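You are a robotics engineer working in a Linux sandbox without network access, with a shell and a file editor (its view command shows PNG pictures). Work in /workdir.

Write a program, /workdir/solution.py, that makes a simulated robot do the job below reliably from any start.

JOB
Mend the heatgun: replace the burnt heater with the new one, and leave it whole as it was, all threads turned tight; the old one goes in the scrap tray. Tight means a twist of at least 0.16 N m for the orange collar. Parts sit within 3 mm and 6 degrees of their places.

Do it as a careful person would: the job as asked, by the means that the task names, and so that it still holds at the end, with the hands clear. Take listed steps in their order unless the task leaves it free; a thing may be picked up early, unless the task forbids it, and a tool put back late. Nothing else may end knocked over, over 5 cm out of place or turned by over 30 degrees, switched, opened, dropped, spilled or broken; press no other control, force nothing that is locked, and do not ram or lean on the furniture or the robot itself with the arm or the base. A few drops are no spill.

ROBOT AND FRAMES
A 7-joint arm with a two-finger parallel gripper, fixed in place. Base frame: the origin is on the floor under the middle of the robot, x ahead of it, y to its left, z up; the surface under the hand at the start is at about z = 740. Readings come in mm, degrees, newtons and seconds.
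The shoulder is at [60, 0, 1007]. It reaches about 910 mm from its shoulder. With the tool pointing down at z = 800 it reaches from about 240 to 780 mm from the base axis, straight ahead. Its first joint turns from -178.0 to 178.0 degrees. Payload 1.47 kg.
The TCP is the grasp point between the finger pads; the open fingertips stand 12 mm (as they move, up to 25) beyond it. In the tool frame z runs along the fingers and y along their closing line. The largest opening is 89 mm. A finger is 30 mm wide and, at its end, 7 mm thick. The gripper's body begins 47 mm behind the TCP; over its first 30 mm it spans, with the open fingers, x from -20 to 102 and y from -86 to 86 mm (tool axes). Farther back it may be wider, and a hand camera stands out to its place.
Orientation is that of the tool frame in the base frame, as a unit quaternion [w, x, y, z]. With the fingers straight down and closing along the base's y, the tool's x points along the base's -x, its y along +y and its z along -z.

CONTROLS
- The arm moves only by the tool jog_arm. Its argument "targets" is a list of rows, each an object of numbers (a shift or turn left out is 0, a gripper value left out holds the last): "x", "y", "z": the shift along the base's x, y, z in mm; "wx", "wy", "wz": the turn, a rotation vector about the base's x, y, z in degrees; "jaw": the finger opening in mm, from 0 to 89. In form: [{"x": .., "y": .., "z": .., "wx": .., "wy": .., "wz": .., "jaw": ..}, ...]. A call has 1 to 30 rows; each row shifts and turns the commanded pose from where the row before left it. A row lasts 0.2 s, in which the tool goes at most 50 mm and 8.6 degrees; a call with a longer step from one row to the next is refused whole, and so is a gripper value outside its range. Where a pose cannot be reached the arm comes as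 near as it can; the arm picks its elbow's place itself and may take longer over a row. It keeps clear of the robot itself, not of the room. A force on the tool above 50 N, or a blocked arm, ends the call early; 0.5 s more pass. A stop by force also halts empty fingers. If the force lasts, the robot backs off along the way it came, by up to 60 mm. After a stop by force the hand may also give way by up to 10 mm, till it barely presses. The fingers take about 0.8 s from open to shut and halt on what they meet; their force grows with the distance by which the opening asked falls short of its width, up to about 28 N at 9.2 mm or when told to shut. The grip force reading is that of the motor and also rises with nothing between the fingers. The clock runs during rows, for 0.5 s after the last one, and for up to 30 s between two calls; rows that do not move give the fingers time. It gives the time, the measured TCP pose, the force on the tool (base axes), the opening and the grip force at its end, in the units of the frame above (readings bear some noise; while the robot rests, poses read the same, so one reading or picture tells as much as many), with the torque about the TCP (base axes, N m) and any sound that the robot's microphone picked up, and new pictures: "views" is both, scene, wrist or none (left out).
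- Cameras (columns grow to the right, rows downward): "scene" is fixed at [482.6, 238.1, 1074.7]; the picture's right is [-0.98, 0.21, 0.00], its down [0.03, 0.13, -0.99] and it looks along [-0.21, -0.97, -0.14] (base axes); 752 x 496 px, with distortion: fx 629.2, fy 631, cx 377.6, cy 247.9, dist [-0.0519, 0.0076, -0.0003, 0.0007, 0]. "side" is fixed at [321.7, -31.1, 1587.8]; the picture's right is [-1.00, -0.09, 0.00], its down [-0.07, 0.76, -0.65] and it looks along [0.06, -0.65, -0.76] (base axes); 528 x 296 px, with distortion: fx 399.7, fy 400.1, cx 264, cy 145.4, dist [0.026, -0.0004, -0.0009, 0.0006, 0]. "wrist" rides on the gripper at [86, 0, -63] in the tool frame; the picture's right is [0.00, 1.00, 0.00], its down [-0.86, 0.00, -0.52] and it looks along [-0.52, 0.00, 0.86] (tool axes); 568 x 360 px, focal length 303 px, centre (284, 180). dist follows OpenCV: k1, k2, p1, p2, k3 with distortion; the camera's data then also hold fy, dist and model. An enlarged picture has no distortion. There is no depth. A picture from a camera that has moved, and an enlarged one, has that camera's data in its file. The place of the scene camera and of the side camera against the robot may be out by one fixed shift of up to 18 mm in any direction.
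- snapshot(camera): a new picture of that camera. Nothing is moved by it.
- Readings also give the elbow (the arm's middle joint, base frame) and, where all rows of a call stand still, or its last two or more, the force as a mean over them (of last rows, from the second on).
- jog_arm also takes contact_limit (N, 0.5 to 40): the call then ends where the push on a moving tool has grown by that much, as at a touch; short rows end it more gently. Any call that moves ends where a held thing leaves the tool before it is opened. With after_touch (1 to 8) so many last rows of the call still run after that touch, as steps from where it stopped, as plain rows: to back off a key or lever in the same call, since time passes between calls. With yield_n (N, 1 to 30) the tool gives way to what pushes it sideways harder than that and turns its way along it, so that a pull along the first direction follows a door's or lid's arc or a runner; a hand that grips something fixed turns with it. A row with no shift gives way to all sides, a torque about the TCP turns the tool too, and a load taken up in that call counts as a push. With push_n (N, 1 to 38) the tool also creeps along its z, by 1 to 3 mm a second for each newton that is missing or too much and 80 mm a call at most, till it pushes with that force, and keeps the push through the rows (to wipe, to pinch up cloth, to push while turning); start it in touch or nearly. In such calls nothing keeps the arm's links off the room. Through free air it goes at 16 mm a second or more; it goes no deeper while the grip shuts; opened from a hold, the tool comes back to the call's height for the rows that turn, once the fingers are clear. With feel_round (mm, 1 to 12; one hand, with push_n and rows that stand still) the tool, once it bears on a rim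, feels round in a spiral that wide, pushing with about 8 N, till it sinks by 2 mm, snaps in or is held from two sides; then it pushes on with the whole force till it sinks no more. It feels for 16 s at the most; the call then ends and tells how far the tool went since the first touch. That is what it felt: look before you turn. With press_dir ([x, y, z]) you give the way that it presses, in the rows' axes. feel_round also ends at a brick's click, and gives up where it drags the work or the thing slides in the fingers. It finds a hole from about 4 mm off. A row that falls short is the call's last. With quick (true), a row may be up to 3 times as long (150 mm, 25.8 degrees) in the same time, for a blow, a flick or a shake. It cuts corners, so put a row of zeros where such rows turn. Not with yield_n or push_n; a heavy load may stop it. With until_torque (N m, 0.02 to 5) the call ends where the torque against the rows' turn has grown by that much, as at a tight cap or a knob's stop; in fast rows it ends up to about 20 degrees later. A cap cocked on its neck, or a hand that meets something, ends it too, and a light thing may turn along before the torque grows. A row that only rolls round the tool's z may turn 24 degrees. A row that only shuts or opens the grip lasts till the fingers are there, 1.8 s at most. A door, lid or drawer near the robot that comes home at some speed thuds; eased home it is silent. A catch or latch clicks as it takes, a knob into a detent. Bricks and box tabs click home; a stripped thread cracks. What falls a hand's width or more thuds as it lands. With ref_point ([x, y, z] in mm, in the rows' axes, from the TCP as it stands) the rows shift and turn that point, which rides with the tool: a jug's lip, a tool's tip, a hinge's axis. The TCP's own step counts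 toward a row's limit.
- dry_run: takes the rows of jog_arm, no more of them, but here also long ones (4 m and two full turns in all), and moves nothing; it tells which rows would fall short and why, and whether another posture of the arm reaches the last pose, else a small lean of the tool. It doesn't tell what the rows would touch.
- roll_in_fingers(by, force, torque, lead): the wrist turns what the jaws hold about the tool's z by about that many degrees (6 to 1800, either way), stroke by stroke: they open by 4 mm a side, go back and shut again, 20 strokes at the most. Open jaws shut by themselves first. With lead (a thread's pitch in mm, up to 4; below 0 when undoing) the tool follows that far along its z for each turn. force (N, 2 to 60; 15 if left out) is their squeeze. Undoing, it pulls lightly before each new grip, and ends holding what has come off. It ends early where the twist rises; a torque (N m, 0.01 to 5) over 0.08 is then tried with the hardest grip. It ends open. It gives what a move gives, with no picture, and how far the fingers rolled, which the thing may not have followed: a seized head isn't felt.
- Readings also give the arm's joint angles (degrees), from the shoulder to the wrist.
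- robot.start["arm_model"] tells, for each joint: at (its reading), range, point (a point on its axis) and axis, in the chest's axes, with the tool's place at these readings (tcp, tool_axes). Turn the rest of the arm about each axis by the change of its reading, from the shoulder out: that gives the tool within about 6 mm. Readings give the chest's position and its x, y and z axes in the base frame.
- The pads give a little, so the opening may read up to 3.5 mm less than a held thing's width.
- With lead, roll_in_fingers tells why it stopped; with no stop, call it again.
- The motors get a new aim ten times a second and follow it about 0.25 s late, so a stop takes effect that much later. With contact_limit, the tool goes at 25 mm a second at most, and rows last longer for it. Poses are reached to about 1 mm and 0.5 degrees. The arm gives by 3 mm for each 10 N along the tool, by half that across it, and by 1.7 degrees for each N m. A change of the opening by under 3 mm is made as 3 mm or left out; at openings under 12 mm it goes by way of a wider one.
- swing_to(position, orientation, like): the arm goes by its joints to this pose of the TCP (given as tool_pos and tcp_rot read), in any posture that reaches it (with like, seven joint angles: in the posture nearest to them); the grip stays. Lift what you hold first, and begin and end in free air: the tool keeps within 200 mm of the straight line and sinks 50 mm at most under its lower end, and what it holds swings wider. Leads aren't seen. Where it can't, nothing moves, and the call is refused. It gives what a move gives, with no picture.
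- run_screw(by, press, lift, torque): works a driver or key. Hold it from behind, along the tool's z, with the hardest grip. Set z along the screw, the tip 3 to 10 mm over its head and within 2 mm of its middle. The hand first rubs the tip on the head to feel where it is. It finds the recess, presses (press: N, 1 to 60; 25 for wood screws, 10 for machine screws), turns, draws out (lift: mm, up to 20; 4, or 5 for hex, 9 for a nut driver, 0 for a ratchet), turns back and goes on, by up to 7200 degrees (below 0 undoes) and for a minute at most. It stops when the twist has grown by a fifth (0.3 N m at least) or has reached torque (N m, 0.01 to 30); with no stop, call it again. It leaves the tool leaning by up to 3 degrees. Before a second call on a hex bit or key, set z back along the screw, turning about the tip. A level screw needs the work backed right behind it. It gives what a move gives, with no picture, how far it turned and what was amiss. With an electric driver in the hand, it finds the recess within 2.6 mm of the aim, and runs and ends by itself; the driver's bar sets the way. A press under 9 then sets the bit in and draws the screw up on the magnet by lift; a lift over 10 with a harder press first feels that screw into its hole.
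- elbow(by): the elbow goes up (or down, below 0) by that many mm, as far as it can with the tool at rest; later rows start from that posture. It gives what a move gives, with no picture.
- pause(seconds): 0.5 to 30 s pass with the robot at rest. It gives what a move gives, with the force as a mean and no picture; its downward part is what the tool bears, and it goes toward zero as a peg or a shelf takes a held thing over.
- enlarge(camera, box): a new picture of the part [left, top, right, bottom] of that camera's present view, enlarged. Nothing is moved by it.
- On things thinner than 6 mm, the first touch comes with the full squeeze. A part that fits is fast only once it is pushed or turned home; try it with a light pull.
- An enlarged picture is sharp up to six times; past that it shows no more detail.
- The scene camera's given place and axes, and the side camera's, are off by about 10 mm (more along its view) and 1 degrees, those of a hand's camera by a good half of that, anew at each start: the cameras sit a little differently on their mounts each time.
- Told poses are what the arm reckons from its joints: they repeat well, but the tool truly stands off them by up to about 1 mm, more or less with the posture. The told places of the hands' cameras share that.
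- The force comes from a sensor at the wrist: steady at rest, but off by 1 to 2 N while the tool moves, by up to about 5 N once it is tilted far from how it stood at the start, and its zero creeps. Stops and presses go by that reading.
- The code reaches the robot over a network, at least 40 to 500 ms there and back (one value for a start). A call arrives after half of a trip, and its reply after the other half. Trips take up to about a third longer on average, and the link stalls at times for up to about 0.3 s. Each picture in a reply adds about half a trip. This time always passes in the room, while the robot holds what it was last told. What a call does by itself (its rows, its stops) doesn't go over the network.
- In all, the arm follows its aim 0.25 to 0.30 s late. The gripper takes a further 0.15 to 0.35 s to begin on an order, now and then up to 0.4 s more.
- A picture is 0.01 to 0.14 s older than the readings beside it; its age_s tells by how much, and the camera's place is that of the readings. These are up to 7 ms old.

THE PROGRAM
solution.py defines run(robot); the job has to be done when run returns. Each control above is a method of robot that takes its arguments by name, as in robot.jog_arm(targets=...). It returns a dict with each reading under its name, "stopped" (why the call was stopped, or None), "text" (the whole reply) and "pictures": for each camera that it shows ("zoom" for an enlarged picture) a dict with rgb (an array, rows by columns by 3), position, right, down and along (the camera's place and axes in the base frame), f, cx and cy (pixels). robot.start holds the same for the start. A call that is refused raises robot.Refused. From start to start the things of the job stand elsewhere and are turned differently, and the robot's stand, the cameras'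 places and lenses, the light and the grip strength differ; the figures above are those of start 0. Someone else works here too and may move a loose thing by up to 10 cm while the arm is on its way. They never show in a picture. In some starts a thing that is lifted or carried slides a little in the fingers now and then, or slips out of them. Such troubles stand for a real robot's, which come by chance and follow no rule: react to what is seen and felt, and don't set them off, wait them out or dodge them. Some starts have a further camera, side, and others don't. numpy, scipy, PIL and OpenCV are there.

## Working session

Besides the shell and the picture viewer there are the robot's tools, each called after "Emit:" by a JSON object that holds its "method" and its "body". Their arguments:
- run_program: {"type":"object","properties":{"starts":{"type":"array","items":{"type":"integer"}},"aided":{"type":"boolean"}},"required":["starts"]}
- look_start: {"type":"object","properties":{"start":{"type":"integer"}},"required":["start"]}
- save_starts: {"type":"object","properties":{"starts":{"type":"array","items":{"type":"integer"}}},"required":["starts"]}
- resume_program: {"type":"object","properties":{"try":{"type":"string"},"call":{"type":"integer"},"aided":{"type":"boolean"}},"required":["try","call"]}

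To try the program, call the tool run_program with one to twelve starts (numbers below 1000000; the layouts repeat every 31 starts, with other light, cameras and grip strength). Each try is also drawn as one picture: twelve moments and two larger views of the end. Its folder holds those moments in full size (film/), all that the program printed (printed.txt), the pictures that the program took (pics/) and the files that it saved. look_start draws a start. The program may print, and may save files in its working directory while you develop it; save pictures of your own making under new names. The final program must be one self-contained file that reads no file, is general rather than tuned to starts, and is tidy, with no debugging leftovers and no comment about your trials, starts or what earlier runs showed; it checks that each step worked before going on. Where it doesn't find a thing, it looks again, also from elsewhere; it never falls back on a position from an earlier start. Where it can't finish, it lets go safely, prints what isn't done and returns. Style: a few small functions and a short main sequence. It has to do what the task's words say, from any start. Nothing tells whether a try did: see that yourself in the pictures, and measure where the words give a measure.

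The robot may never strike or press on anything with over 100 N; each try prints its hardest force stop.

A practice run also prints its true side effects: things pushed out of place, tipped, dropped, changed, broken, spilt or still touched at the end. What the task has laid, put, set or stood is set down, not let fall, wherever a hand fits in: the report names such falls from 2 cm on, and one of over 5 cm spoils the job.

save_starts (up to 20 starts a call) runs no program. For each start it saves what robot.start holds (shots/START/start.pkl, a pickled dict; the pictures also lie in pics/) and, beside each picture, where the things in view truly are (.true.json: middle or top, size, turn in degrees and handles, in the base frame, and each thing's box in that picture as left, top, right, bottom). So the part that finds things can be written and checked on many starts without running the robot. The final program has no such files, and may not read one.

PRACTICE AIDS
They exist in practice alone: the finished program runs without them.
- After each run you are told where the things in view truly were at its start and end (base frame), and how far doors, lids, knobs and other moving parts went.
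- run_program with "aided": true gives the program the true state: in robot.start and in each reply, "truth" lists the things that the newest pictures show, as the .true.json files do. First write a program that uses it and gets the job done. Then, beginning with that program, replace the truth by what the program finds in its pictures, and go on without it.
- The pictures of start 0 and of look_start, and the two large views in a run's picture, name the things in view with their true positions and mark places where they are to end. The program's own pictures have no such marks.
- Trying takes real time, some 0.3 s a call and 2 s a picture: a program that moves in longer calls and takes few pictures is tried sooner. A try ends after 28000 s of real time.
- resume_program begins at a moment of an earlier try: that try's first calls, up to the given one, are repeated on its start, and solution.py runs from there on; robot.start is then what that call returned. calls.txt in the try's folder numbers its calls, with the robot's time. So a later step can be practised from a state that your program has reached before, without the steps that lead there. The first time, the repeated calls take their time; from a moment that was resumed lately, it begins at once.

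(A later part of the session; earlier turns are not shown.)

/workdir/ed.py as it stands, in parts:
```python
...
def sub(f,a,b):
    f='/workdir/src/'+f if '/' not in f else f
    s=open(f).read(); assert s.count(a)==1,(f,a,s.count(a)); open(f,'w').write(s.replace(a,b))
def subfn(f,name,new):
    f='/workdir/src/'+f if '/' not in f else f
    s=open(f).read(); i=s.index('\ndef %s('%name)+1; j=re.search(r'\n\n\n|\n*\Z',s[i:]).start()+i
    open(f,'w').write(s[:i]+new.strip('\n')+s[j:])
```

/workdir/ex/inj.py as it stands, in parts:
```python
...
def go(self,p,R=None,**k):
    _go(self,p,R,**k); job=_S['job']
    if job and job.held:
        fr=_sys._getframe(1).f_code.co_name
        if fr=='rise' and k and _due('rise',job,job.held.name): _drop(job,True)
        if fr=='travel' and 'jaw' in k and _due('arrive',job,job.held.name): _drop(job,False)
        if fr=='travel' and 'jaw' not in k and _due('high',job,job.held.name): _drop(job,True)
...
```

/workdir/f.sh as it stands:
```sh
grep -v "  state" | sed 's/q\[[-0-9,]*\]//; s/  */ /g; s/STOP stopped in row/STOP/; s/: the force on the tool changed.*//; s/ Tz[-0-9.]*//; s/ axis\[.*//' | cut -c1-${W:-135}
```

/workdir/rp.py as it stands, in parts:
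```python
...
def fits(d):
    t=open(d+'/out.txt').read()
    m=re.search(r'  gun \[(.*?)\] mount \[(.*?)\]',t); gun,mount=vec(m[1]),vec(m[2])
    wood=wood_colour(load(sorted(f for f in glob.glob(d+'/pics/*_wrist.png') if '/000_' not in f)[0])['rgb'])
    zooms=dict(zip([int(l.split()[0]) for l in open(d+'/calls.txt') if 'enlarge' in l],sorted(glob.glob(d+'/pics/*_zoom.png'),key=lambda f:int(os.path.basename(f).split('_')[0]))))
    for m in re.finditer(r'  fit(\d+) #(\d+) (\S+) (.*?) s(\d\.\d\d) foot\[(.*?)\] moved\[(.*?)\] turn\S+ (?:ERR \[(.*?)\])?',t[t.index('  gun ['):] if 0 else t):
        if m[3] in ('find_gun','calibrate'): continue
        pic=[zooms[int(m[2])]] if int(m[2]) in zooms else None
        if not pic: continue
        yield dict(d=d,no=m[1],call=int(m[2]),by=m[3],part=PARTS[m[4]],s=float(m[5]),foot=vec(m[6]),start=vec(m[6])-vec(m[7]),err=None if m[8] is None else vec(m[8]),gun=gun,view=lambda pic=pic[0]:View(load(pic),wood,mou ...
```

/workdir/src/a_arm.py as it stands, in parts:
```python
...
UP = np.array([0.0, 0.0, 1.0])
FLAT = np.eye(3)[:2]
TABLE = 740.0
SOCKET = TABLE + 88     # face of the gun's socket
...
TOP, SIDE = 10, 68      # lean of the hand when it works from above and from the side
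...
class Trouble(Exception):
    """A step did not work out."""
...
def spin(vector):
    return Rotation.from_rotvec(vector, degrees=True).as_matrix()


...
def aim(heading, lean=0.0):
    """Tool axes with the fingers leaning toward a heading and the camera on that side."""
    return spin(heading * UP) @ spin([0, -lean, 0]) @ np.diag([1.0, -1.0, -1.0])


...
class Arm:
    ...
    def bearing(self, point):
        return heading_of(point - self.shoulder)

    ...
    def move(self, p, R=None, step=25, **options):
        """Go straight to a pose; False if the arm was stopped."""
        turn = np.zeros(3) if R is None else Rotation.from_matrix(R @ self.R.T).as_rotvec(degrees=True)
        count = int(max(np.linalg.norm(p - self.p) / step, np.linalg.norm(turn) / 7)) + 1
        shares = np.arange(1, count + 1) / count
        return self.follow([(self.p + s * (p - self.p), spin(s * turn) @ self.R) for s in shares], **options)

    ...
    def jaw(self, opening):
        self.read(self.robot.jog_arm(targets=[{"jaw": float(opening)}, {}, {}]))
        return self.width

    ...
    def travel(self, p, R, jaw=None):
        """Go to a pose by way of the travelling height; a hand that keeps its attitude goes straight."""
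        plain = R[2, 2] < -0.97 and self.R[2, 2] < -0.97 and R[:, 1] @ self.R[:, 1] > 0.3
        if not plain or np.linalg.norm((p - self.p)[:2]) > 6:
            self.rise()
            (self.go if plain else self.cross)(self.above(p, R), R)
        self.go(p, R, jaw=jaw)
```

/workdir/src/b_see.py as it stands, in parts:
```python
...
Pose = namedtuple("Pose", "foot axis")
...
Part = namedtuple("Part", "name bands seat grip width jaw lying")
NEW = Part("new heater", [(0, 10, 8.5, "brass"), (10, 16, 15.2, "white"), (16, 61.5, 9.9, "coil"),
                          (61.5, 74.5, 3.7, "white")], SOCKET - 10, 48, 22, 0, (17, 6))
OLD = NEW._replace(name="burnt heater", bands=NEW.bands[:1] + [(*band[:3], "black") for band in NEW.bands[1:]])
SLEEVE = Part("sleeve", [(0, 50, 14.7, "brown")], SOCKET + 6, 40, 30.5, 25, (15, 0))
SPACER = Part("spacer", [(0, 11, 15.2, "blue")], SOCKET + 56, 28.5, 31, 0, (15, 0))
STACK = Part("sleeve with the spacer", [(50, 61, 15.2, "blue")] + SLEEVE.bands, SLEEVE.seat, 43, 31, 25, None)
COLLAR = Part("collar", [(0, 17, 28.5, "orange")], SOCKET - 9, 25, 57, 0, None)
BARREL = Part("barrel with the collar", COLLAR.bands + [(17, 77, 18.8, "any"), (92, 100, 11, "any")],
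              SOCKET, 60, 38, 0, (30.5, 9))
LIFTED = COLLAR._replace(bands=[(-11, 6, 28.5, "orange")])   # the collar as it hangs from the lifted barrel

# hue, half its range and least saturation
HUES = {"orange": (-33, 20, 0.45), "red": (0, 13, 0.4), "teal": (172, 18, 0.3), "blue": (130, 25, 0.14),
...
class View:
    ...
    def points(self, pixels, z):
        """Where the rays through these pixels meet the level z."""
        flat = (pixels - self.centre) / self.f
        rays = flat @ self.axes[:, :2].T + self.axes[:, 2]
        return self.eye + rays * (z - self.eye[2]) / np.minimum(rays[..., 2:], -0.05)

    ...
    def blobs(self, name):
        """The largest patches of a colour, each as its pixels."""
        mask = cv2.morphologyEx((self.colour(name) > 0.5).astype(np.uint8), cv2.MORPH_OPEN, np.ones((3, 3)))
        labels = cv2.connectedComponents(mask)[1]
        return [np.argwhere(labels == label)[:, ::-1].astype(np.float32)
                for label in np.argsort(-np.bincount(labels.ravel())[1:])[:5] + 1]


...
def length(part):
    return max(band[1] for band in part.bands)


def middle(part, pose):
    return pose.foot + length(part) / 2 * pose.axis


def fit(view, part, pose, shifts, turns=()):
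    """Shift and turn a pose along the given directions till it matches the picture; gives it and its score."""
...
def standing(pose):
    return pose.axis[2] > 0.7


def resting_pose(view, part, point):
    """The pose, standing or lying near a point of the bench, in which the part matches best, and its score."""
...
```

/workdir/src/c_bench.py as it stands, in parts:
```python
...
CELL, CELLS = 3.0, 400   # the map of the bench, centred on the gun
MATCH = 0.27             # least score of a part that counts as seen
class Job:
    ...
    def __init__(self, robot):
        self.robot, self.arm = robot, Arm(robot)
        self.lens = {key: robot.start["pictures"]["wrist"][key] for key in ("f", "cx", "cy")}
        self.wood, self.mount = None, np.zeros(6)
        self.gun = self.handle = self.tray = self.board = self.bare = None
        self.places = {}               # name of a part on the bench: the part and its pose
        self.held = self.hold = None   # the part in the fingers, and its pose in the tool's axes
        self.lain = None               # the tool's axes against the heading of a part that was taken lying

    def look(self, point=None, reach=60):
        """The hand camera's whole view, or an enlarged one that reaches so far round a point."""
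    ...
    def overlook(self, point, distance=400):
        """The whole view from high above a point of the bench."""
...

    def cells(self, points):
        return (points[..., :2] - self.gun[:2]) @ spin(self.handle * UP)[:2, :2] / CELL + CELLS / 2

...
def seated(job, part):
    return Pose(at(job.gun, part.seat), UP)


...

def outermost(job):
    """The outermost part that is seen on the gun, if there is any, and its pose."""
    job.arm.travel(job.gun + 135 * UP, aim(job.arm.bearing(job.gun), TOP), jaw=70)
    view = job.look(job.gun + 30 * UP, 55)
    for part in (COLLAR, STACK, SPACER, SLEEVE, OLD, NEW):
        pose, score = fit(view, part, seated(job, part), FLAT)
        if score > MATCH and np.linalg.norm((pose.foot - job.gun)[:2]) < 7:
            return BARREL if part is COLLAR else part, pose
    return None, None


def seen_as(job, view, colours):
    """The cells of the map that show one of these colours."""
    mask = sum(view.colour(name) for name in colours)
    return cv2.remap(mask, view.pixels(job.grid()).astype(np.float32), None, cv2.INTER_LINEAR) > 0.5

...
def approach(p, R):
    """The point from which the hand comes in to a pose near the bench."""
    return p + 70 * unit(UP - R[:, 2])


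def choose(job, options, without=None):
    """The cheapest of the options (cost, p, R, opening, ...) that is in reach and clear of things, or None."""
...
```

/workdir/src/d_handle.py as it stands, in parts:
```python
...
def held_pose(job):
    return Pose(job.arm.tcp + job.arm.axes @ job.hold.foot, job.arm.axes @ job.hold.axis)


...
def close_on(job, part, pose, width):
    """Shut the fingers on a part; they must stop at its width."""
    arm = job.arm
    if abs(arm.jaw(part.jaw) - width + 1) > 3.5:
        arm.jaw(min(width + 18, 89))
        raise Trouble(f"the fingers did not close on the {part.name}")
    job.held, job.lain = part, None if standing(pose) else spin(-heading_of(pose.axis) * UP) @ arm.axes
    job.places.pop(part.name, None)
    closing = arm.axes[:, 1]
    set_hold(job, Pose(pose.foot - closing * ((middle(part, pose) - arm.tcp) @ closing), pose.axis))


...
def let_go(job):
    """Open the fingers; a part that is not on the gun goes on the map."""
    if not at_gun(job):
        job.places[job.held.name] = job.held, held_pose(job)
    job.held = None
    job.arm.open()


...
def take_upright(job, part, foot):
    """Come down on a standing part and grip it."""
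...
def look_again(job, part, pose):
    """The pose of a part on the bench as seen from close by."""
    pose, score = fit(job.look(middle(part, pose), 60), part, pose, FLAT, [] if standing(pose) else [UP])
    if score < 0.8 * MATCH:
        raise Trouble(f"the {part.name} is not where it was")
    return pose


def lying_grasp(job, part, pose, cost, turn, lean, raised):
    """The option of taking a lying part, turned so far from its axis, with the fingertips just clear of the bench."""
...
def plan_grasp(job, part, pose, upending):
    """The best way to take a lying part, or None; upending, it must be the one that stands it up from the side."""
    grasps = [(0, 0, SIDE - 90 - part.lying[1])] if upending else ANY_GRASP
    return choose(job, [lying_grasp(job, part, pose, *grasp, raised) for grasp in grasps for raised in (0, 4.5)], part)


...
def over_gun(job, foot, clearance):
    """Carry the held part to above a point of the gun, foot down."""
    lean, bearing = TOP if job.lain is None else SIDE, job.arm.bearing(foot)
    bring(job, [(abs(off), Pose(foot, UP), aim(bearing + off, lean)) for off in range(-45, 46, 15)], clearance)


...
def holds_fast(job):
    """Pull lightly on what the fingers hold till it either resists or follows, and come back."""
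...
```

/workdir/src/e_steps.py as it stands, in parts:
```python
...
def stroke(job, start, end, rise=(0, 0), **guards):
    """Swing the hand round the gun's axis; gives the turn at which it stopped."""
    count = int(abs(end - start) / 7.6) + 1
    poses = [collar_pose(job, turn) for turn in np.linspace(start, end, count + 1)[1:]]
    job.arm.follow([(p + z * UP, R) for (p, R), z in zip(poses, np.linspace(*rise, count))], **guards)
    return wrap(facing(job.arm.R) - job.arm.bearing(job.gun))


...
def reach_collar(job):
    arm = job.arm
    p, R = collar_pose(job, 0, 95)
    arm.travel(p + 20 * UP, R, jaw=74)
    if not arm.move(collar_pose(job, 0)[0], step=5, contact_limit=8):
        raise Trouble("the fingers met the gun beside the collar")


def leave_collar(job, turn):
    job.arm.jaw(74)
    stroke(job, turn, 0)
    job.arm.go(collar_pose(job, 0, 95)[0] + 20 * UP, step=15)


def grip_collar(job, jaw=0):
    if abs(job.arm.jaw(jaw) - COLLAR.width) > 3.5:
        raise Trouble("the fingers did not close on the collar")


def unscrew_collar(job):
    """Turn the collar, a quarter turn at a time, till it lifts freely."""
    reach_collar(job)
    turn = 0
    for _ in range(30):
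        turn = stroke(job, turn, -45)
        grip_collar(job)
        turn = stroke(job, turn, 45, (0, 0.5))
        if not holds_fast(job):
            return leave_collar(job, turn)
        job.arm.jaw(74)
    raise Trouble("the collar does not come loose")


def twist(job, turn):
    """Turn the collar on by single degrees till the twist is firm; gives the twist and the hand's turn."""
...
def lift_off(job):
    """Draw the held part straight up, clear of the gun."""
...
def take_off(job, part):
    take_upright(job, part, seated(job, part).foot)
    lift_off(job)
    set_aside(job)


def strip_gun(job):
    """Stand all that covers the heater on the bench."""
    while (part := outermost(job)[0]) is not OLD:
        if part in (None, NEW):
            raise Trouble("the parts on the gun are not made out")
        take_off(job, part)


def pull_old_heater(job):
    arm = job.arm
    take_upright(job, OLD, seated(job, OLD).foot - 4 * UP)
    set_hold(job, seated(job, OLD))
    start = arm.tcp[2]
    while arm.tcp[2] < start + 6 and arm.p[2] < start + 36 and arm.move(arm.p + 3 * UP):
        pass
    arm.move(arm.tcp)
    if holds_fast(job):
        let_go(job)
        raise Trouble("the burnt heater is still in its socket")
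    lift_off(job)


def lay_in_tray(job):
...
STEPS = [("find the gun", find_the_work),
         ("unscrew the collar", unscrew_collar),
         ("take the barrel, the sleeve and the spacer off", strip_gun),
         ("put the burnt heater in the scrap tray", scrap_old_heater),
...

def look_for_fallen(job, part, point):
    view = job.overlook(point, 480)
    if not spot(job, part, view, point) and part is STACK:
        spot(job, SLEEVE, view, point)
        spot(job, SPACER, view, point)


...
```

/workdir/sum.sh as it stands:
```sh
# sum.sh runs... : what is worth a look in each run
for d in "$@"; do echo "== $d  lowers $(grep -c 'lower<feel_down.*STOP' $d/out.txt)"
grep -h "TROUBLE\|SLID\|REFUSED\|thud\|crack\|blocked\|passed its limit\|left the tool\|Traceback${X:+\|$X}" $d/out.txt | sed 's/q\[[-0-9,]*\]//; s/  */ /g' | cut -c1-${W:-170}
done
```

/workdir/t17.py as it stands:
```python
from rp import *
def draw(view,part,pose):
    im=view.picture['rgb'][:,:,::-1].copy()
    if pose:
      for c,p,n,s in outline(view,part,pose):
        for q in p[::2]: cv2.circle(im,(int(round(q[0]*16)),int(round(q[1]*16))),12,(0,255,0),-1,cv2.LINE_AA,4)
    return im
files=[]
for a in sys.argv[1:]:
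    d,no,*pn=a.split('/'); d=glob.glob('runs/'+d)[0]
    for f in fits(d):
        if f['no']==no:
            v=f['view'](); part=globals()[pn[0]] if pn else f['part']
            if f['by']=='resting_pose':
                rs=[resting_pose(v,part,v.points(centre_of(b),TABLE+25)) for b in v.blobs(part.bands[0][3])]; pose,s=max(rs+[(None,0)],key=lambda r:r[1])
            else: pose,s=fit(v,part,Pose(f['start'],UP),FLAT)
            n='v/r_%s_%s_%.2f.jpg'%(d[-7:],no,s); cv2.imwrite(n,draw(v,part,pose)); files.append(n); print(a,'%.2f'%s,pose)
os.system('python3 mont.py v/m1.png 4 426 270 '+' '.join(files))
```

View /workdir/v/m1.png

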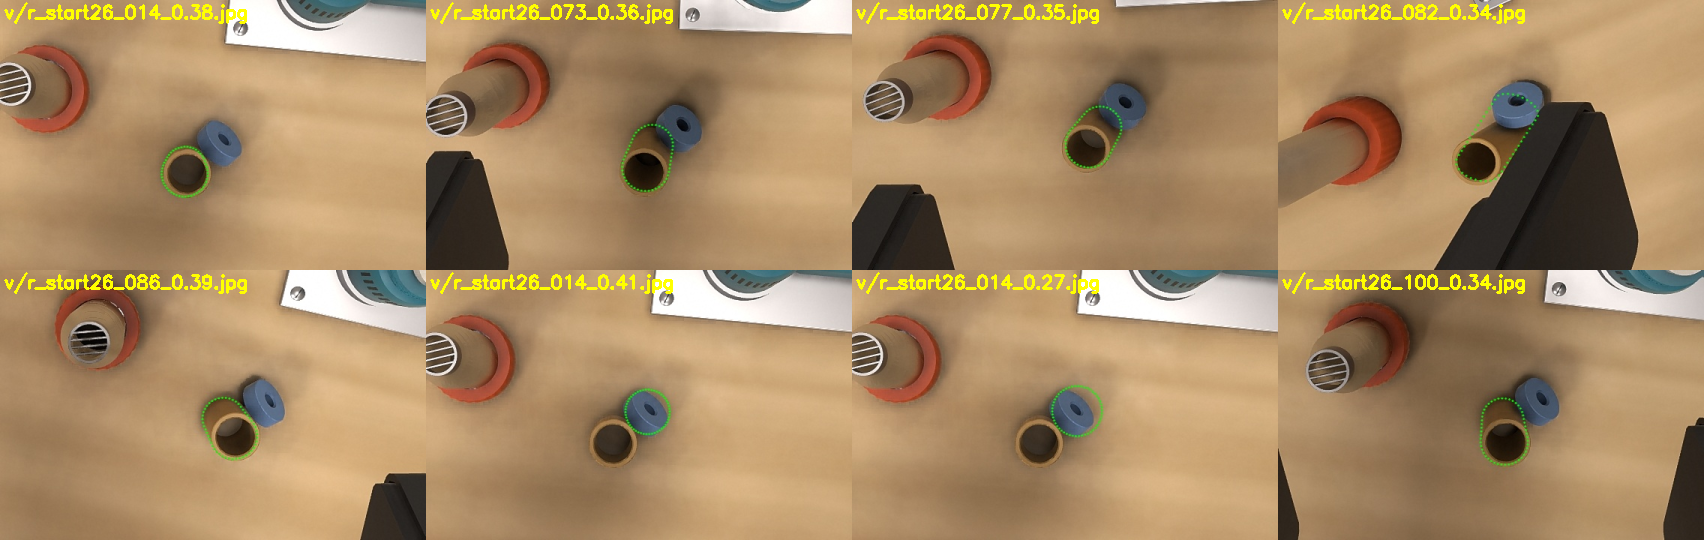

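```bash
cd /workdir && python3 - <<'EOF'
import sys; sys.path.insert(0,'/workdir')
from ed import *
sub('b_see.py','''SLEEVE = Part("sleeve", [(0, 50, 14.7, "brown")], SOCKET + 6, 40, 30.5, 25, (15, 0))''',
'''SLEEVE = Part("sleeve", [(0, 50, 14.9, "brown"), (-0.1, 0, 12.2, "brown"), (50, 50.1, 12.2, "brown")],
              SOCKET + 6, 40, 30.5, 25, (15, 0))''')
sub('b_see.py','[(50, 61, 15.2, "blue")] + SLEEVE.bands, SLEEVE.seat','[(50, 61, 15.2, "blue"), SLEEVE.bands[0]], SLEEVE.seat')
sub('b_see.py','''as it hangs from the lifted barrel
''','''as it hangs from the lifted barrel
LOOSE = (NEW, OLD, SLEEVE, SPACER, STACK, BARREL)
''')
subfn('c_bench.py','spot','''
def candidates(job, view, colour):
    """The points of the bench that show a colour, but for those behind the gun's axis or the leaflet."""
    for pixel in map(centre_of, view.blobs(colour)):
        point = view.points(pixel, TABLE + 25)
        column, row = np.clip(job.cells(point).astype(int), 0, CELLS - 1)
        ray = np.array([view.points(pixel, z) for z in np.linspace(SOCKET, SOCKET + 70, 8)])
        if job.board[row, column] < 120 and np.linalg.norm((ray - job.gun)[:, :2], axis=1).min() > 20:
            yield point


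def spot(job, part, view, expected):
    """The part's pose, if it rests on the bench within this view. Others of its colour go on the map as well."""
    colour = part.bands[0][3]
    alike = [other for other in LOOSE if other.bands[0][3] == colour]
    for point in sorted(candidates(job, view, colour), key=lambda point: np.linalg.norm(point - expected)):
        close = job.look(point, 90)
        pose, score, found = max(((*resting_pose(close, other, point), other) for other in alike), key=lambda x: x[1])
        if score > MATCH:
            if found in (SLEEVE, SPACER) and not standing(pose) and pose.axis @ (pose.foot - job.arm.shoulder) < 0:
                pose = Pose(pose.foot + length(found) * pose.axis, -pose.axis)   # either end will do as its foot
            job.places[found.name] = found, pose
            if found is part:
                return pose
    return None
''')
subfn('c_bench.py','outermost','''
def outermost(job):
    """The outermost part that is seen on the gun, if there is any, and its pose."""
    job.arm.travel(job.gun + 135 * UP, aim(job.arm.bearing(job.gun), TOP), jaw=70)
    view = job.look(job.gun + 30 * UP, 55)
    job.places.pop("gun", None)
    for rivals in ((COLLAR,), (STACK,), (SPACER,), (SLEEVE, OLD, NEW)):
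        pose, score, part = max(((*fit(view, part, seated(job, part), FLAT), part) for part in rivals),
                                key=lambda x: x[1])
        if score > MATCH and np.linalg.norm((pose.foot - job.gun)[:2]) < 7:
            job.places["gun"] = (BARREL, seated(job, BARREL)) if part is COLLAR else (part, pose)
    	    
            return job.places["gun"]
    return None, None
'''.replace("    \t    \n",""))
sub('c_bench.py','''# name of a part on the bench: the part and its pose''','''# a part and its pose, by its name or as what is on the "gun"''')
sub('d_handle.py','''    lean, bearing = TOP if job.lain is None else SIDE, job.arm.bearing(foot)
''','''    lean, bearing = TOP if job.lain is None else SIDE, job.arm.bearing(foot)
    job.places.pop("gun", None)
''')
sub('d_handle.py','''    job.places.pop(part.name, None)
    closing''','''    job.places = {name: place for name, place in job.places.items() if place[0] is not part}
    closing''')
subfn('d_handle.py','pick_up','''
def pick_up_standing(job, part, pose):
    arm = job.arm
    plan = choose(job, [(abs(off) / 20, pose.foot + part.grip * UP, aim(arm.bearing(pose.foot) + off, TOP),
                         part.width + 18) for off in range(-90, 91, 15)], part)
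    if plan is None:
        raise Trouble(f"the {part.name} cannot be reached")
    arm.travel(pose.foot + max(length(part) + 45, 100) * UP, plan[2], jaw=70)
    take_upright(job, part, look_again(job, part, pose).foot)


def pick_up(job, part, pose, upending=False):
    """Take a part that stands or lies on the bench."""
    if standing(pose):
        return pick_up_standing(job, part, pose)
    arm, plan = job.arm, plan_grasp(job, part, pose, upending)
    if plan is None:
        raise Trouble(f"the {part.name} cannot be reached")
    arm.travel(approach(*plan[1:3]), plan[2], jaw=89)
    pose = look_again(job, part, pose)
    _, p, R, opening, width, (_, turn, _, _) = lying_grasp(job, part, pose, *plan[-1])
    arm.go(approach(p, R), R, jaw=opening)
    if not arm.move(p, step=4, contact_limit=5) and arm.tcp[2] > p[2] + 4:
        raise Trouble(f"the fingers met the {part.name} too early")
    axis = spin((turn - 90 * round(turn / 90)) * UP) @ pose.axis   # the closing fingers square it
    close_on(job, part, Pose(middle(part, pose) - length(part) / 2 * axis, axis), width)
''')
subfn('e_steps.py','unscrew_collar','''
def unscrew_collar(job):
    """Turn the collar, a quarter turn at a time, till it lifts freely, and then once more."""
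    reach_collar(job)
    turn, free = 0, False
    for _ in range(30):
        turn = stroke(job, turn, -45)
        grip_collar(job)
        turn = stroke(job, turn, 45, (0, 0.5))
        if free:
            return leave_collar(job, turn)
        free = not holds_fast(job)
        job.arm.jaw(74)
    raise Trouble("the collar does not come loose")
''')
subfn('e_steps.py','strip_gun','''
def strip_gun(job):
    """Undo the collar and stand all that covers the heater on the bench."""
    if outermost(job)[0] is BARREL:
        unscrew_collar(job)
    while (part := outermost(job)[0]) is not OLD:
        if part in (None, NEW):
            raise Trouble("the parts on the gun are not made out")
        take_off(job, part)
''')
sub('e_steps.py','''         ("unscrew the collar", unscrew_collar),
         ("take the barrel, the sleeve and the spacer off", strip_gun),''','''         ("take the collar, the barrel, the spacer and the sleeve off", strip_gun),''')
subfn('e_steps.py','look_for_fallen','''
def look_for_fallen(job, part, point):
    view = job.overlook(point, 480)
    if not spot(job, part, view, point) and part is STACK:
        spot(job, SLEEVE, view, point)
''')
EOF
python3 t17.py 029_start26/014/SLEEVE 029_start26/073 029_start26/077 029_start26/082 029_start26/086 029_start26/100; sed -i "s/t.index('  gun \['):\] if 0 else t/0:]/" rp.py; export OMP_NUM_THREADS=1; python3 t16.py 'runs/028*' | cut -c1-170
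```

```text
029_start26/014/SLEEVE 0.35 Pose(foot=array([ 12.16, 496.84, 740.  ]), axis=array([0., 0., 1.]))
029_start26/073 0.42 Pose(foot=array([ 12.55, 497.25, 740.  ]), axis=array([0., 0., 1.]))
029_start26/077 0.35 Pose(foot=array([ 12.4 , 497.62, 740.  ]), axis=array([0., 0., 1.]))
029_start26/082 0.42 Pose(foot=array([ 13.15, 496.55, 740.  ]), axis=array([0., 0., 1.]))
029_start26/086 0.38 Pose(foot=array([ 11.7 , 497.29, 740.  ]), axis=array([0., 0., 1.]))
029_start26/100 0.41 Pose(foot=array([ 11.92, 497.38, 740.  ]), axis=array([0., 0., 1.]))
('look_again', 'barrel with the collar', np.True_) 6 median 0.51 (was 0.51) 0.50(0.50 start15/052) 0.50(0.50 start16/052) 0.51(0.51 start13/052) maxmove 0.3
('look_again', 'sleeve with the spacer', np.True_) 6 median 0.59 (was 0.57) 0.55(0.54 start20/048) 0.56(0.55 start16/048) 0.58(0.56 start24/048) maxmove 0.2
('outermost', 'burnt heater', False) 23 median 0.06 (was 0.05) 0.10(0.10 start13/029) 0.10(0.10 start15/029) 0.10(0.10 start19/029) 
('outermost', 'burnt heater', True) 24 median 0.64 (was 0.64) 0.63(0.63 start17/018) 0.63(0.63 start17/023) 0.63(0.63 start18/018) maxmove 0.3
('outermost', 'collar', False) 65 median 0.00 (was 0.00) 0.00(0.00 start13/012) 0.00(0.00 start13/014) 0.00(0.00 start13/019) 
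('outermost', 'collar', True) 18 median 0.51 (was 0.51) 0.49(0.49 start16/053) 0.50(0.50 start15/053) 0.50(0.50 start16/011) maxmove 0.3
('outermost', 'new heater', False) 11 median 0.16 (was 0.16) 0.19(0.19 start24/030) 0.18(0.18 start16/030) 0.18(0.18 start20/030) 
('outermost', 'new heater', True) 12 median 0.44 (was 0.43) 0.41(0.41 start15/040) 0.42(0.41 start16/040) 0.42(0.41 start22/040) maxmove 0.3
('outermost', 'sleeve with the spacer', False) 47 median 0.00 (was 0.00) 0.00(0.00 start13/015) 0.00(0.00 start13/020) 0.00(0.00 start13/026) 
('outermost', 'sleeve with the spacer', True) 18 median 0.71 (was 0.60) 0.67(0.59 start21/013) 0.69(0.62 start15/050) 0.69(0.55 start17/013) maxmove 0.6
('outermost', 'sleeve', False) 47 median 0.04 (was 0.03) 0.09(0.19 start13/038) 0.09(0.18 start13/044) 0.09(0.19 start15/038) 
('outermost', 'spacer', False) 47 median 0.00 (was 0.00) 0.00(0.00 start13/016) 0.00(0.00 start13/021) 0.00(0.00 start13/027) 
('resting_pose', 'barrel with the collar', np.True_) 6 median 0.64 (was 0.64) 0.63(0.63 start15/051) 0.63(0.63 start16/051) 0.64(0.64 start22/051) maxmove 0.4
('resting_pose', 'burnt heater', np.True_) 11 median 0.58 (was 0.58) 0.52(0.52 start21/024) 0.56(0.56 start16/024) 0.57(0.57 start17/024) maxmove 0.4
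('resting_pose', 'new heater', np.True_) 33 median 0.47 (was 0.47) 0.00(0.45 start17/010) 0.43(0.43 start18/010) 0.43(0.43 start21/010) maxmove 0.5
('resting_pose', 'sleeve with the spacer', np.True_) 6 median 0.67 (was 0.68) 0.62(0.58 start16/047) 0.63(0.59 start20/047) 0.64(0.66 start24/047) maxmove 0.3
```

```bash
cd /workdir && python3 - <<'EOF'
import sys; sys.path.insert(0,'/workdir')
from ed import *
sub('d_handle.py','''    job.places = {name: place for name, place in job.places.items() if place[0] is not part}
''','''    job.places.pop(part.name, None)
''')
sub('e_steps.py','''        raise Trouble("the burnt heater is still in its socket")
    lift_off(job)
''','''        raise Trouble("the burnt heater is still in its socket")
    lift_off(job)
    del job.places["gun"]
''')
sub('c_bench.py','''            job.places[found.name] = found, pose
''','''            job.note(found, pose)
''')
sub('c_bench.py','''    def cells(self, points):''','''    def note(self, part, pose):
        """Put a part on the map, in place of whatever was thought to be there."""
        self.places = {name: place for name, place in self.places.items()
                       if np.linalg.norm((middle(*place) - middle(part, pose))[:2]) > 15}
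        self.places[part.name] = part, pose

    def cells(self, points):''')
sub('d_handle.py','''        job.places[job.held.name] = job.held, held_pose(job)
''','''        job.note(job.held, held_pose(job))
''')
EOF
sh mk.sh ex/h.py
```

```text
(no output)
```

Emit:
{"method": "run_program", "body": {"starts": [61,34,50,81,1003,1010,1017,1024,2000,2005,2011,2018]}}

```text
start 61: the program ran to its end; ended at 710 s after 424 calls; force stops 0; side effects: none; picture: runs/030_start61/film.png
truly, at the start (base frame, mm): steel barrel middle [-10.0, 628.0, 878.0], turned 0.0 degrees; heater middle [117.0, 774.0, 753.0], turned -173.0 degrees; orange collar middle [-10.0, 628.0, 829.0], turned 0.0 degrees; gun scrap top [272.0, 656.0, 744.0], turned 3.0 degrees
truly, at the end (base frame, mm): steel barrel middle [-9.0, 628.0, 878.0], turned 4.0 degrees; heater middle [-10.0, 628.0, 856.0], turned -105.0 degrees; orange collar middle [-10.0, 628.0, 829.0], turned 156.0 degrees; burnt heater middle [260.0, 655.0, 757.0], turned -14.0 degrees; gun scrap top [272.0, 656.0, 744.0], turned 3.0 degrees; scrap tray middle [272.0, 656.0, 755.0], turned 3.0 degrees
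The collar is tight: 0.73 N m.
The heatgun is mended.

start 34: the program ran to its end; ended at 716 s after 406 calls; force stops 0; side effects: none; picture: runs/030_start34/film.png
truly, at the start (base frame, mm): steel barrel middle [508.0, 451.0, 878.0], turned -45.0 degrees; heater middle [819.0, 288.0, 753.0], turned 75.0 degrees; orange collar middle [508.0, 451.0, 829.0], turned -45.0 degrees; gun scrap top [613.0, 227.0, 744.0], turned -82.0 degrees
truly, at the end (base frame, mm): steel barrel middle [507.0, 451.0, 878.0], turned -45.0 degrees; heater middle [508.0, 451.0, 856.0], turned -155.0 degrees; orange collar middle [508.0, 451.0, 829.0], turned 40.0 degrees; burnt heater middle [603.0, 227.0, 757.0], turned -67.0 degrees; gun scrap top [614.0, 228.0, 744.0], turned -81.0 degrees; scrap tray middle [614.0, 228.0, 755.0], turned -81.0 degrees; leaflet middle [670.0, 612.0, 873.0], turned -48.0 degrees
The collar is tight: 0.47 N m.
The heatgun is mended.

start 50: the program ran to its end; ended at 733 s after 387 calls; force stops 0; side effects: none; picture: runs/030_start50/film.png
truly, at the start (base frame, mm): steel barrel middle [90.0, 628.0, 878.0], turned 0.0 degrees; heater middle [363.0, 596.0, 753.0], turned -36.0 degrees; orange collar middle [90.0, 628.0, 829.0], turned 0.0 degrees; gun scrap top [181.0, 756.0, 744.0], turned -25.0 degrees
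truly, at the end (base frame, mm): steel barrel middle [90.0, 629.0, 878.0], turned 1.0 degrees; heater middle [90.0, 628.0, 856.0], turned -92.0 degrees; orange collar middle [90.0, 628.0, 829.0], turned 96.0 degrees; burnt heater middle [176.0, 756.0, 757.0], turned -8.0 degrees; gun scrap top [181.0, 757.0, 744.0], turned -25.0 degrees; scrap tray middle [181.0, 757.0, 755.0], turned -25.0 degrees
The collar is tight: 0.95 N m.
The heatgun is mended.

start 81: the program ran to its end; ended at 636 s after 381 calls; force stops 0; side effects: none; picture: runs/030_start81/film.png
truly, at the start (base frame, mm): steel barrel middle [90.0, 628.0, 878.0], turned 0.0 degrees; heater middle [363.0, 596.0, 753.0], turned -36.0 degrees; orange collar middle [90.0, 628.0, 829.0], turned 0.0 degrees; gun scrap top [181.0, 756.0, 744.0], turned -25.0 degrees
truly, at the end (base frame, mm): steel barrel middle [90.0, 629.0, 878.0], turned 14.0 degrees; heater middle [90.0, 629.0, 856.0], turned -94.0 degrees; orange collar middle [90.0, 628.0, 829.0], turned 61.0 degrees; burnt heater middle [175.0, 753.0, 757.0], turned -14.0 degrees; gun scrap top [181.0, 756.0, 744.0], turned -25.0 degrees; scrap tray middle [181.0, 756.0, 755.0], turned -25.0 degrees
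The collar is tight: 0.36 N m.
The heatgun is mended.

start 1003: the program ran to its end; ended at 739 s after 422 calls; force stops 0; side effects: none; picture: runs/030_start1003/film.png
truly, at the start (base frame, mm): steel barrel middle [508.0, 451.0, 878.0], turned -45.0 degrees; heater middle [687.0, 415.0, 753.0], turned -105.0 degrees; orange collar middle [508.0, 451.0, 829.0], turned -45.0 degrees; gun scrap top [629.0, 233.0, 744.0], turned 73.0 degrees
truly, at the end (base frame, mm): steel barrel middle [508.0, 452.0, 878.0], turned -52.0 degrees; heater middle [508.0, 451.0, 856.0], turned -154.0 degrees; orange collar middle [508.0, 451.0, 829.0], turned 144.0 degrees; burnt heater middle [636.0, 231.0, 757.0], turned -65.0 degrees; gun scrap top [629.0, 233.0, 744.0], turned 73.0 degrees; scrap tray middle [629.0, 233.0, 755.0], turned 73.0 degrees
The collar is tight: 0.56 N m.
The heatgun is mended.

start 1010: the program ran to its end; ended at 756 s after 422 calls; force stops 0; side effects: none; picture: runs/030_start1010/film.png
truly, at the start (base frame, mm): steel barrel middle [628.0, -190.0, 878.0], turned -90.0 degrees; heater middle [522.0, -238.0, 753.0], turned -25.0 degrees; orange collar middle [628.0, -190.0, 829.0], turned -90.0 degrees; gun scrap top [500.0, -465.0, 744.0], turned -75.0 degrees
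truly, at the end (base frame, mm): steel barrel middle [629.0, -190.0, 878.0], turned -89.0 degrees; heater middle [628.0, -190.0, 856.0], turned 180.0 degrees; orange collar middle [628.0, -190.0, 829.0], turned 81.0 degrees; burnt heater middle [490.0, -460.0, 757.0], turned -140.0 degrees; gun scrap top [500.0, -465.0, 744.0], turned -75.0 degrees; scrap tray middle [500.0, -465.0, 755.0], turned -75.0 degrees; leaflet middle [881.0, -135.0, 873.0], turned -99.0 degrees
The collar is tight: 0.37 N m.
The heatgun is mended.

start 1017: the program ran to its end; ended at 883 s after 530 calls; force stops 0; side effects: none; picture: runs/030_start1017/film.png
truly, at the start (base frame, mm): steel barrel middle [190.0, 628.0, 878.0], turned 0.0 degrees; heater middle [303.0, 504.0, 753.0], turned 139.0 degrees; orange collar middle [190.0, 628.0, 829.0], turned 0.0 degrees; gun scrap top [499.0, 697.0, 744.0], turned 27.0 degrees
truly, at the end (base frame, mm): brown sleeve middle [-33.0, 456.0, 765.0], turned 23.0 degrees; blue spacer middle [-33.0, 456.0, 795.0], turned 24.0 degrees; steel barrel middle [0.0, 558.0, 790.0], turned 18.0 degrees; heater middle [94.0, 511.0, 753.0], turned 170.0 degrees; orange collar middle [0.0, 558.0, 749.0], turned -162.0 degrees; burnt heater middle [499.0, 698.0, 757.0], turned -50.0 degrees; gun scrap top [499.0, 697.0, 744.0], turned 27.0 degrees; leaflet middle [161.0, 848.0, 873.0], turned -9.0 degrees
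Trouble: the new heater could not be turned upright.
Trouble: the new heater could not be turned upright.
Trouble: the new heater could not be turned upright.
Trouble: the new heater is not on the gun.
Trouble: the new heater does not enter the socket.
Not done: fit the new heater; put the sleeve, the spacer and the barrel back; tighten the collar.

start 1024: the program ran to its end; ended at 809 s after 448 calls; force stops 0; side effects: none; picture: runs/030_start1024/film.png
truly, at the start (base frame, mm): steel barrel middle [380.0, -578.0, 878.0], turned -135.0 degrees; heater middle [260.0, -794.0, 753.0], turned 26.0 degrees; orange collar middle [380.0, -578.0, 829.0], turned -135.0 degrees; gun scrap top [168.0, -625.0, 744.0], turned -144.0 degrees; scrap tray middle [168.0, -625.0, 755.0], turned -144.0 degrees
truly, at the end (base frame, mm): steel barrel middle [380.0, -578.0, 878.0], turned -128.0 degrees; heater middle [380.0, -578.0, 856.0], turned 92.0 degrees; orange collar middle [380.0, -578.0, 829.0], turned 128.0 degrees; burnt heater middle [163.0, -613.0, 757.0], turned -168.0 degrees; gun scrap top [168.0, -625.0, 744.0], turned -144.0 degrees; scrap tray middle [168.0, -625.0, 755.0], turned -144.0 degrees; leaflet middle [601.0, -681.0, 873.0], turned -152.0 degrees
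Trouble: the barrel with the collar does not come off.
The collar is tight: 0.99 N m.
The heatgun is mended.

start 2000: the program ran to its end; ended at 871 s after 428 calls; force stops 0; side effects: none; picture: runs/030_start2000/film.png
truly, at the start (base frame, mm): steel barrel middle [140.0, 628.0, 878.0], turned 0.0 degrees; heater middle [376.0, 702.0, 753.0], turned 10.0 degrees; orange collar middle [140.0, 628.0, 829.0], turned 0.0 degrees; gun scrap top [340.0, 509.0, 744.0], turned 7.0 degrees
truly, at the end (base frame, mm): steel barrel middle [140.0, 627.0, 878.0], turned 2.0 degrees; heater middle [140.0, 628.0, 856.0], turned -84.0 degrees; orange collar middle [140.0, 628.0, 829.0], turned 78.0 degrees; burnt heater middle [338.0, 511.0, 757.0], turned -35.0 degrees; gun scrap top [341.0, 510.0, 744.0], turned 7.0 degrees; scrap tray middle [341.0, 510.0, 755.0], turned 7.0 degrees; leaflet middle [86.0, 904.0, 873.0], turned -2.0 degrees
The collar is tight: 0.66 N m.
The heatgun is mended.

start 2005: the program ran to its end; ended at 800 s after 420 calls; force stops 0; side effects: none; picture: runs/030_start2005/film.png
truly, at the start (base frame, mm): steel barrel middle [508.0, 451.0, 878.0], turned -45.0 degrees; heater middle [789.0, 201.0, 753.0], turned 84.0 degrees; orange collar middle [508.0, 451.0, 829.0], turned -45.0 degrees; gun scrap top [615.0, 180.0, 744.0], turned -33.0 degrees
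truly, at the end (base frame, mm): steel barrel middle [507.0, 451.0, 878.0], turned -45.0 degrees; heater middle [507.0, 451.0, 856.0], turned -167.0 degrees; orange collar middle [508.0, 451.0, 829.0], turned 57.0 degrees; burnt heater middle [615.0, 182.0, 757.0], turned -70.0 degrees; gun scrap top [616.0, 180.0, 744.0], turned -33.0 degrees; scrap tray middle [616.0, 180.0, 755.0], turned -33.0 degrees
The collar is tight: 0.89 N m.
The heatgun is mended.

start 2011: the program ran to its end; ended at 850 s after 461 calls; force stops 0; side effects: none; picture: runs/030_start2011/film.png
truly, at the start (base frame, mm): steel barrel middle [628.0, -190.0, 878.0], turned -90.0 degrees; heater middle [560.0, -75.0, 753.0], turned -66.0 degrees; orange collar middle [628.0, -190.0, 829.0], turned -90.0 degrees; gun scrap top [780.0, -305.0, 744.0], turned 70.0 degrees
truly, at the end (base frame, mm): steel barrel middle [627.0, -190.0, 878.0], turned -78.0 degrees; heater middle [628.0, -190.0, 856.0], turned -177.0 degrees; orange collar middle [628.0, -190.0, 829.0], turned 167.0 degrees; burnt heater middle [783.0, -305.0, 757.0], turned -116.0 degrees; gun scrap top [780.0, -305.0, 744.0], turned 70.0 degrees; scrap tray middle [780.0, -305.0, 755.0], turned 70.0 degrees
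Trouble: the barrel with the collar does not come off.
The collar is tight: 0.62 N m.
The heatgun is mended.

start 2018: the program ran to its end; ended at 678 s after 399 calls; force stops 0; side effects: none; picture: runs/030_start2018/film.png
truly, at the start (base frame, mm): steel barrel middle [508.0, 451.0, 878.0], turned -45.0 degrees; heater middle [819.0, 288.0, 753.0], turned 75.0 degrees; orange collar middle [508.0, 451.0, 829.0], turned -45.0 degrees; gun scrap top [613.0, 227.0, 744.0], turned -82.0 degrees; scrap tray middle [613.0, 227.0, 755.0], turned -82.0 degrees
truly, at the end (base frame, mm): steel barrel middle [508.0, 452.0, 878.0], turned -45.0 degrees; heater middle [508.0, 451.0, 856.0], turned -158.0 degrees; orange collar middle [508.0, 451.0, 829.0], turned 47.0 degrees; burnt heater middle [604.0, 222.0, 757.0], turned -67.0 degrees; gun scrap top [614.0, 228.0, 744.0], turned -82.0 degrees; scrap tray middle [614.0, 228.0, 755.0], turned -82.0 degrees; leaflet middle [670.0, 612.0, 873.0], turned -48.0 degrees
The collar is tight: 0.38 N m.
The heatgun is mended.
```

```bash
cd /workdir && sh sum.sh runs/030_* | grep -v "swing_to REFUSED" | cut -c1-110; awk '/STEP fit the new/,0' runs/030_start1017/out.txt | grep -v "outermost [a-z ]* s0.[01]\|rise<\|swing<\|travel<\|settle<" | W=175 sh f.sh | head -75
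```

```text
== runs/030_start1003  lowers 5
== runs/030_start1010  lowers 4
== runs/030_start1017  lowers 0
 check_hold SLID 35 new heater 
 check_hold SLID 35 new heater 
 check_hold SLID 35 new heater 
TROUBLE Trouble the new heater could not be turned upright
 check_hold SLID 35 new heater 
 check_hold SLID 34 new heater 
 check_hold SLID 35 new heater 
TROUBLE Trouble the new heater could not be turned upright
 check_hold SLID 34 new heater 
 check_hold SLID 30 new heater 
TROUBLE Trouble the new heater could not be turned upright
 check_hold SLID 27 new heater 
TROUBLE Trouble the new heater is not on the gun
TROUBLE Trouble the new heater does not enter the socket
== runs/030_start1024  lowers 2
TROUBLE Trouble the barrel with the collar does not come off
 check_hold SLID 6 new heater 
== runs/030_start2000  lowers 5
== runs/030_start2005  lowers 4
== runs/030_start2011  lowers 4
TROUBLE Trouble the barrel with the collar does not come off
== runs/030_start2018  lowers 2
== runs/030_start34  lowers 2
== runs/030_start50  lowers 2
== runs/030_start61  lowers 2
== runs/030_start81  lowers 2
STEP fit the new heater call 207 t 367.2
 fit030 #210 <genexpr> collar s0.00 foot[189.9 628.1 819. ] moved[0. 0. 0.] turn0.0
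 fit031 #210 <genexpr> sleeve with the spacer s0.00 foot[189.9 628.1 834. ] moved[0. 0. 0.] turn0.0
 fit032 #210 <genexpr> spacer s0.00 foot[189.9 628.1 884. ] moved[0. 0. 0.] turn0.0
 fit033 #210 <genexpr> sleeve s0.00 foot[189.9 628.1 834. ] moved[0. 0. 0.] turn0.0
 fit034 #210 <genexpr> burnt heater s0.08 foot[187. 621.8 818. ] moved[-2.9 -6.3 0. ] turn0.0
 fit035 #210 <genexpr> new heater s0.18 foot[173.6 647.8 818. ] moved[-16.3 19.7 0. ] turn0.0
 outermost None
 fit036 #216 resting_pose new heater s0.48 foot[331.1 480.2 757. ] moved[ 0.3 -0.5 0. ] turn0.9
 fit037 #216 resting_pose burnt heater s0.01 foot[326.9 478.8 757. ] moved[-2.6 -0.8 0. ] turn0.0
 choose 384 ('1.2', array([299.2, 507.8, 767.5]), 'head 74 lean 0', (40, 22))
 fit038 #219 look_again new heater s0.44 foot[331.2 479.3 757. ] moved[ 0.1 -0.9 0. ] turn0.5
 #220 386s pick_up<fetch p[299.7 507. 837.8] F[ 0.3 -0.1 0.1] w40.3 
 #221 391s pick_up<fetch p[300.3 507.2 767.5] F[0.4 0.2 0.1] w40.3 
 #222 393s jaw<close_on p[300.3 507.3 767.6] F[0.5 0.3 0.3] w22.1 
 choose 23 ('0.0', array([150.3, 436.6, 767.6]), 'head 0 lean 0', (38.1, Pose(foot=array([141.8, 395.8, 757. ]), axis=array([ 0.2, 1. , -0.1]))))
 check_hold SLID 35 new heater 
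 #228 404s bring<fetch p[157.5 470.5 809. ] F[-0.2 -0.5 -0.5] w21.6 
 #229 406s lower<set_down p[157.7 470.9 773.7] F[0.4 0.3 0. ] w21.6 
 #230 408s lower<set_down p[157.7 471.2 767.7] F[0.1 0.2 0.4] w21.6 STOP 6
 #231 410s jaw<open p[157.7 471.2 767.7] F[0. 0.1 0. ] w37.2 
 fit039 #237 resting_pose new heater s0.46 foot[143.1 432.6 757. ] moved[-0.1 0.4 0. ] turn3.6
 fit040 #237 resting_pose burnt heater s0.00 foot[142.4 435.8 757. ] moved[0.8 3. 0. ] turn0.2
 choose 384 ('0.0', array([153.1, 473.6, 767.5]), 'head -2 lean 0', (40, 22))
 fit041 #240 look_again new heater s0.38 foot[142.7 431.6 757. ] moved[-0.5 -0.9 0. ] turn0.3
 #241 423s pick_up<fetch p[153.4 472.6 837.4] F[ 0.5 -0.1 0.2] w39.5 
 #242 427s pick_up<fetch p[153.3 473. 767.7] F[0.2 0.1 0.1] w39.5 
 #243 429s jaw<close_on p[153.3 472.9 767.6] F[0.2 0. 0.4] w21.6 
 choose 23 ('0.0', array([150.5, 437.6, 767.6]), 'head 0 lean 0', (37.6, Pose(foot=array([141.8, 395.8, 757. ]), axis=array([ 0.2, 1. , -0.1]))))
 check_hold SLID 35 new heater 
 #249 438s bring<fetch p[157.6 471.9 809. ] F[ 0.2 0. -0.2] w21.6 
 #250 440s lower<set_down p[158. 471.9 774.2] F[ 0.3 -0.2 0.1] w21.6 
 #251 442s lower<set_down p[157.8 471.9 769.3] F[ 0.2 -0.1 0.5] w21.6 STOP 5
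 #252 444s jaw<open p[157.8 471.9 769.3] F[0.3 0. 0.2] w37.2 
 fit042 #258 resting_pose new heater s0.46 foot[149.4 431.7 757. ] moved[-0.1 0.2 0. ] turn1.9
 fit043 #258 resting_pose burnt heater s0.00 foot[150. 434.7 740. ] moved[0. 0. 0.] turn0.0
 choose 384 ('0.0', array([158.1, 473. , 767.5]), 'head -0 lean 0', (40, 22))
 fit044 #261 look_again new heater s0.40 foot[148.8 431. 757. ] moved[-0.6 -0.7 0. ] turn0.2
 #262 457s pick_up<fetch p[157.9 472.5 837.8] F[ 0.1 -0.2 0.2] w39.5 
 #263 461s pick_up<fetch p[157.8 472.5 767.6] F[0.2 0.1 0.4] w39.5 
 #264 463s jaw<close_on p[157.8 472.3 767.3] F[ 0.3 -0.1 0.3] w21.6 
 choose 23 ('0.0', array([150.4, 437.2, 767.3]), 'head -0 lean -0', (37.6, Pose(foot=array([141.8, 395.8, 757. ]), axis=array([ 0.2, 1. , -0.1]))))
 check_hold SLID 35 new heater 
 #270 473s bring<fetch p[157.8 472.4 809. ] F[0. 0.2 0.2] w21.6 
 #271 475s lower<set_down p[157.7 471.6 773.6] F[ 0.1 0. -0.3] w21.6 
 #272 477s lower<set_down p[157.7 471.4 767.4] F[ 0.1 -0.4 0.5] w21.6 STOP 6
 #273 479s jaw<open p[157.7 471.4 767.4] F[ 0.1 -0.1 0.1] w37.2 
TROUBLE Trouble the new heater could not be turned upright
 #274 481s jaw<open p[157.7 471.3 767.4] F[-0.1 -0.1 0. ] w53.3 
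STEP fit the new heater call 276 t 484.6
 fit045 #279 <genexpr> collar s0.00 foot[189.9 628.1 819. ] moved[0. 0. 0.] turn0.0
 fit046 #279 <genexpr> sleeve with the spacer s0.00 foot[189.9 628.1 834. ] moved[0. 0. 0.] turn0.0
 fit047 #279 <genexpr> spacer s0.00 foot[189.9 628.1 884. ] moved[0. 0. 0.] turn0.0
 fit048 #279 <genexpr> sleeve s0.00 foot[189.9 628.1 834. ] moved[0. 0. 0.] turn0.0
 fit049 #279 <genexpr> burnt heater s0.09 foot[192.4 621.5 818. ] moved[ 2.5 -6.6 0. ] turn0.0
 fit050 #279 <genexpr> new heater s0.00 foot[189.9 628.1 818. ] moved[0. 0. 0.] turn0.0
 outermost None
 fit051 #285 resting_pose new heater s0.47 foot[149.5 430.7 757. ] moved[0.1 0.3 0. ] turn1.5
 fit052 #285 resting_pose burnt heater s0.00 foot[151.1 433.2 757. ] moved[0.8 2.8 0. ] turn0.2
 choose 384 ('0.0', array([157.9, 472.1, 767.5]), 'head 0 lean 0', (40, 22))
 fit053 #288 look_again new heater s0.39 foot[148.6 430. 757. ] moved[-0.8 -0.7 0. ] turn0.5
 #289 501s pick_up<fetch p[157.8 470.8 837.8] F[0.1 0. 0.3] w39.5 
 #290 505s pick_up<fetch p[157.5 471.5 767.2] F[0.3 0.4 0.3] w39.5 
 #291 507s jaw<close_on p[157.7 471.4 768. ] F[0.6 0. 0.4] w21.6 
 choose 23 ('0.0', array([150.4, 437.3, 768. ]), 'head 0 lean 0', (37.6, Pose(foot=array([141.8, 395.8, 757. ]), axis=array([ 0.2, 1. , -0.1]))))
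 check_hold SLID 35 new heater 
 #297 517s bring<fetch p[157.6 471.5 809.4] F[ 0.4 0.3 -0.1] w21.6 
 #298 519s lower<set_down p[157.6 471.5 774.4] F[ 0.2 0. -0.1] w21.6 
 #299 520s lower<set_down p[157.9 471.7 770.7] F[0.2 0.6 0.9] w21.6 STOP 4
 #300 522s jaw<open p[157.8 471.6 770.7] F[0.2 0.4 0.2] w37.2 
 fit054 #306 resting_pose new heater s0.46 foot[149.9 431.9 757. ] moved[-0.1 0.2 0. ] turn1.5
 fit055 #306 resting_pose burnt heater s0.00 foot[150.6 434.9 740. ] moved[0. 0. 0.] turn0.0
 choose 384 ('0.0', array([158.4, 473.3, 767.5]), 'head 0 lean 0', (40, 22))
 fit056 #309 look_again new heater s0.39 foot[149.6 430.9 757. ] moved[-0.3 -1. 0. ] turn0.0
 #310 535s pick_up<fetch p[157.6 472.4 837.6] F[ 0.1 0. -0.1] w40.0 
```

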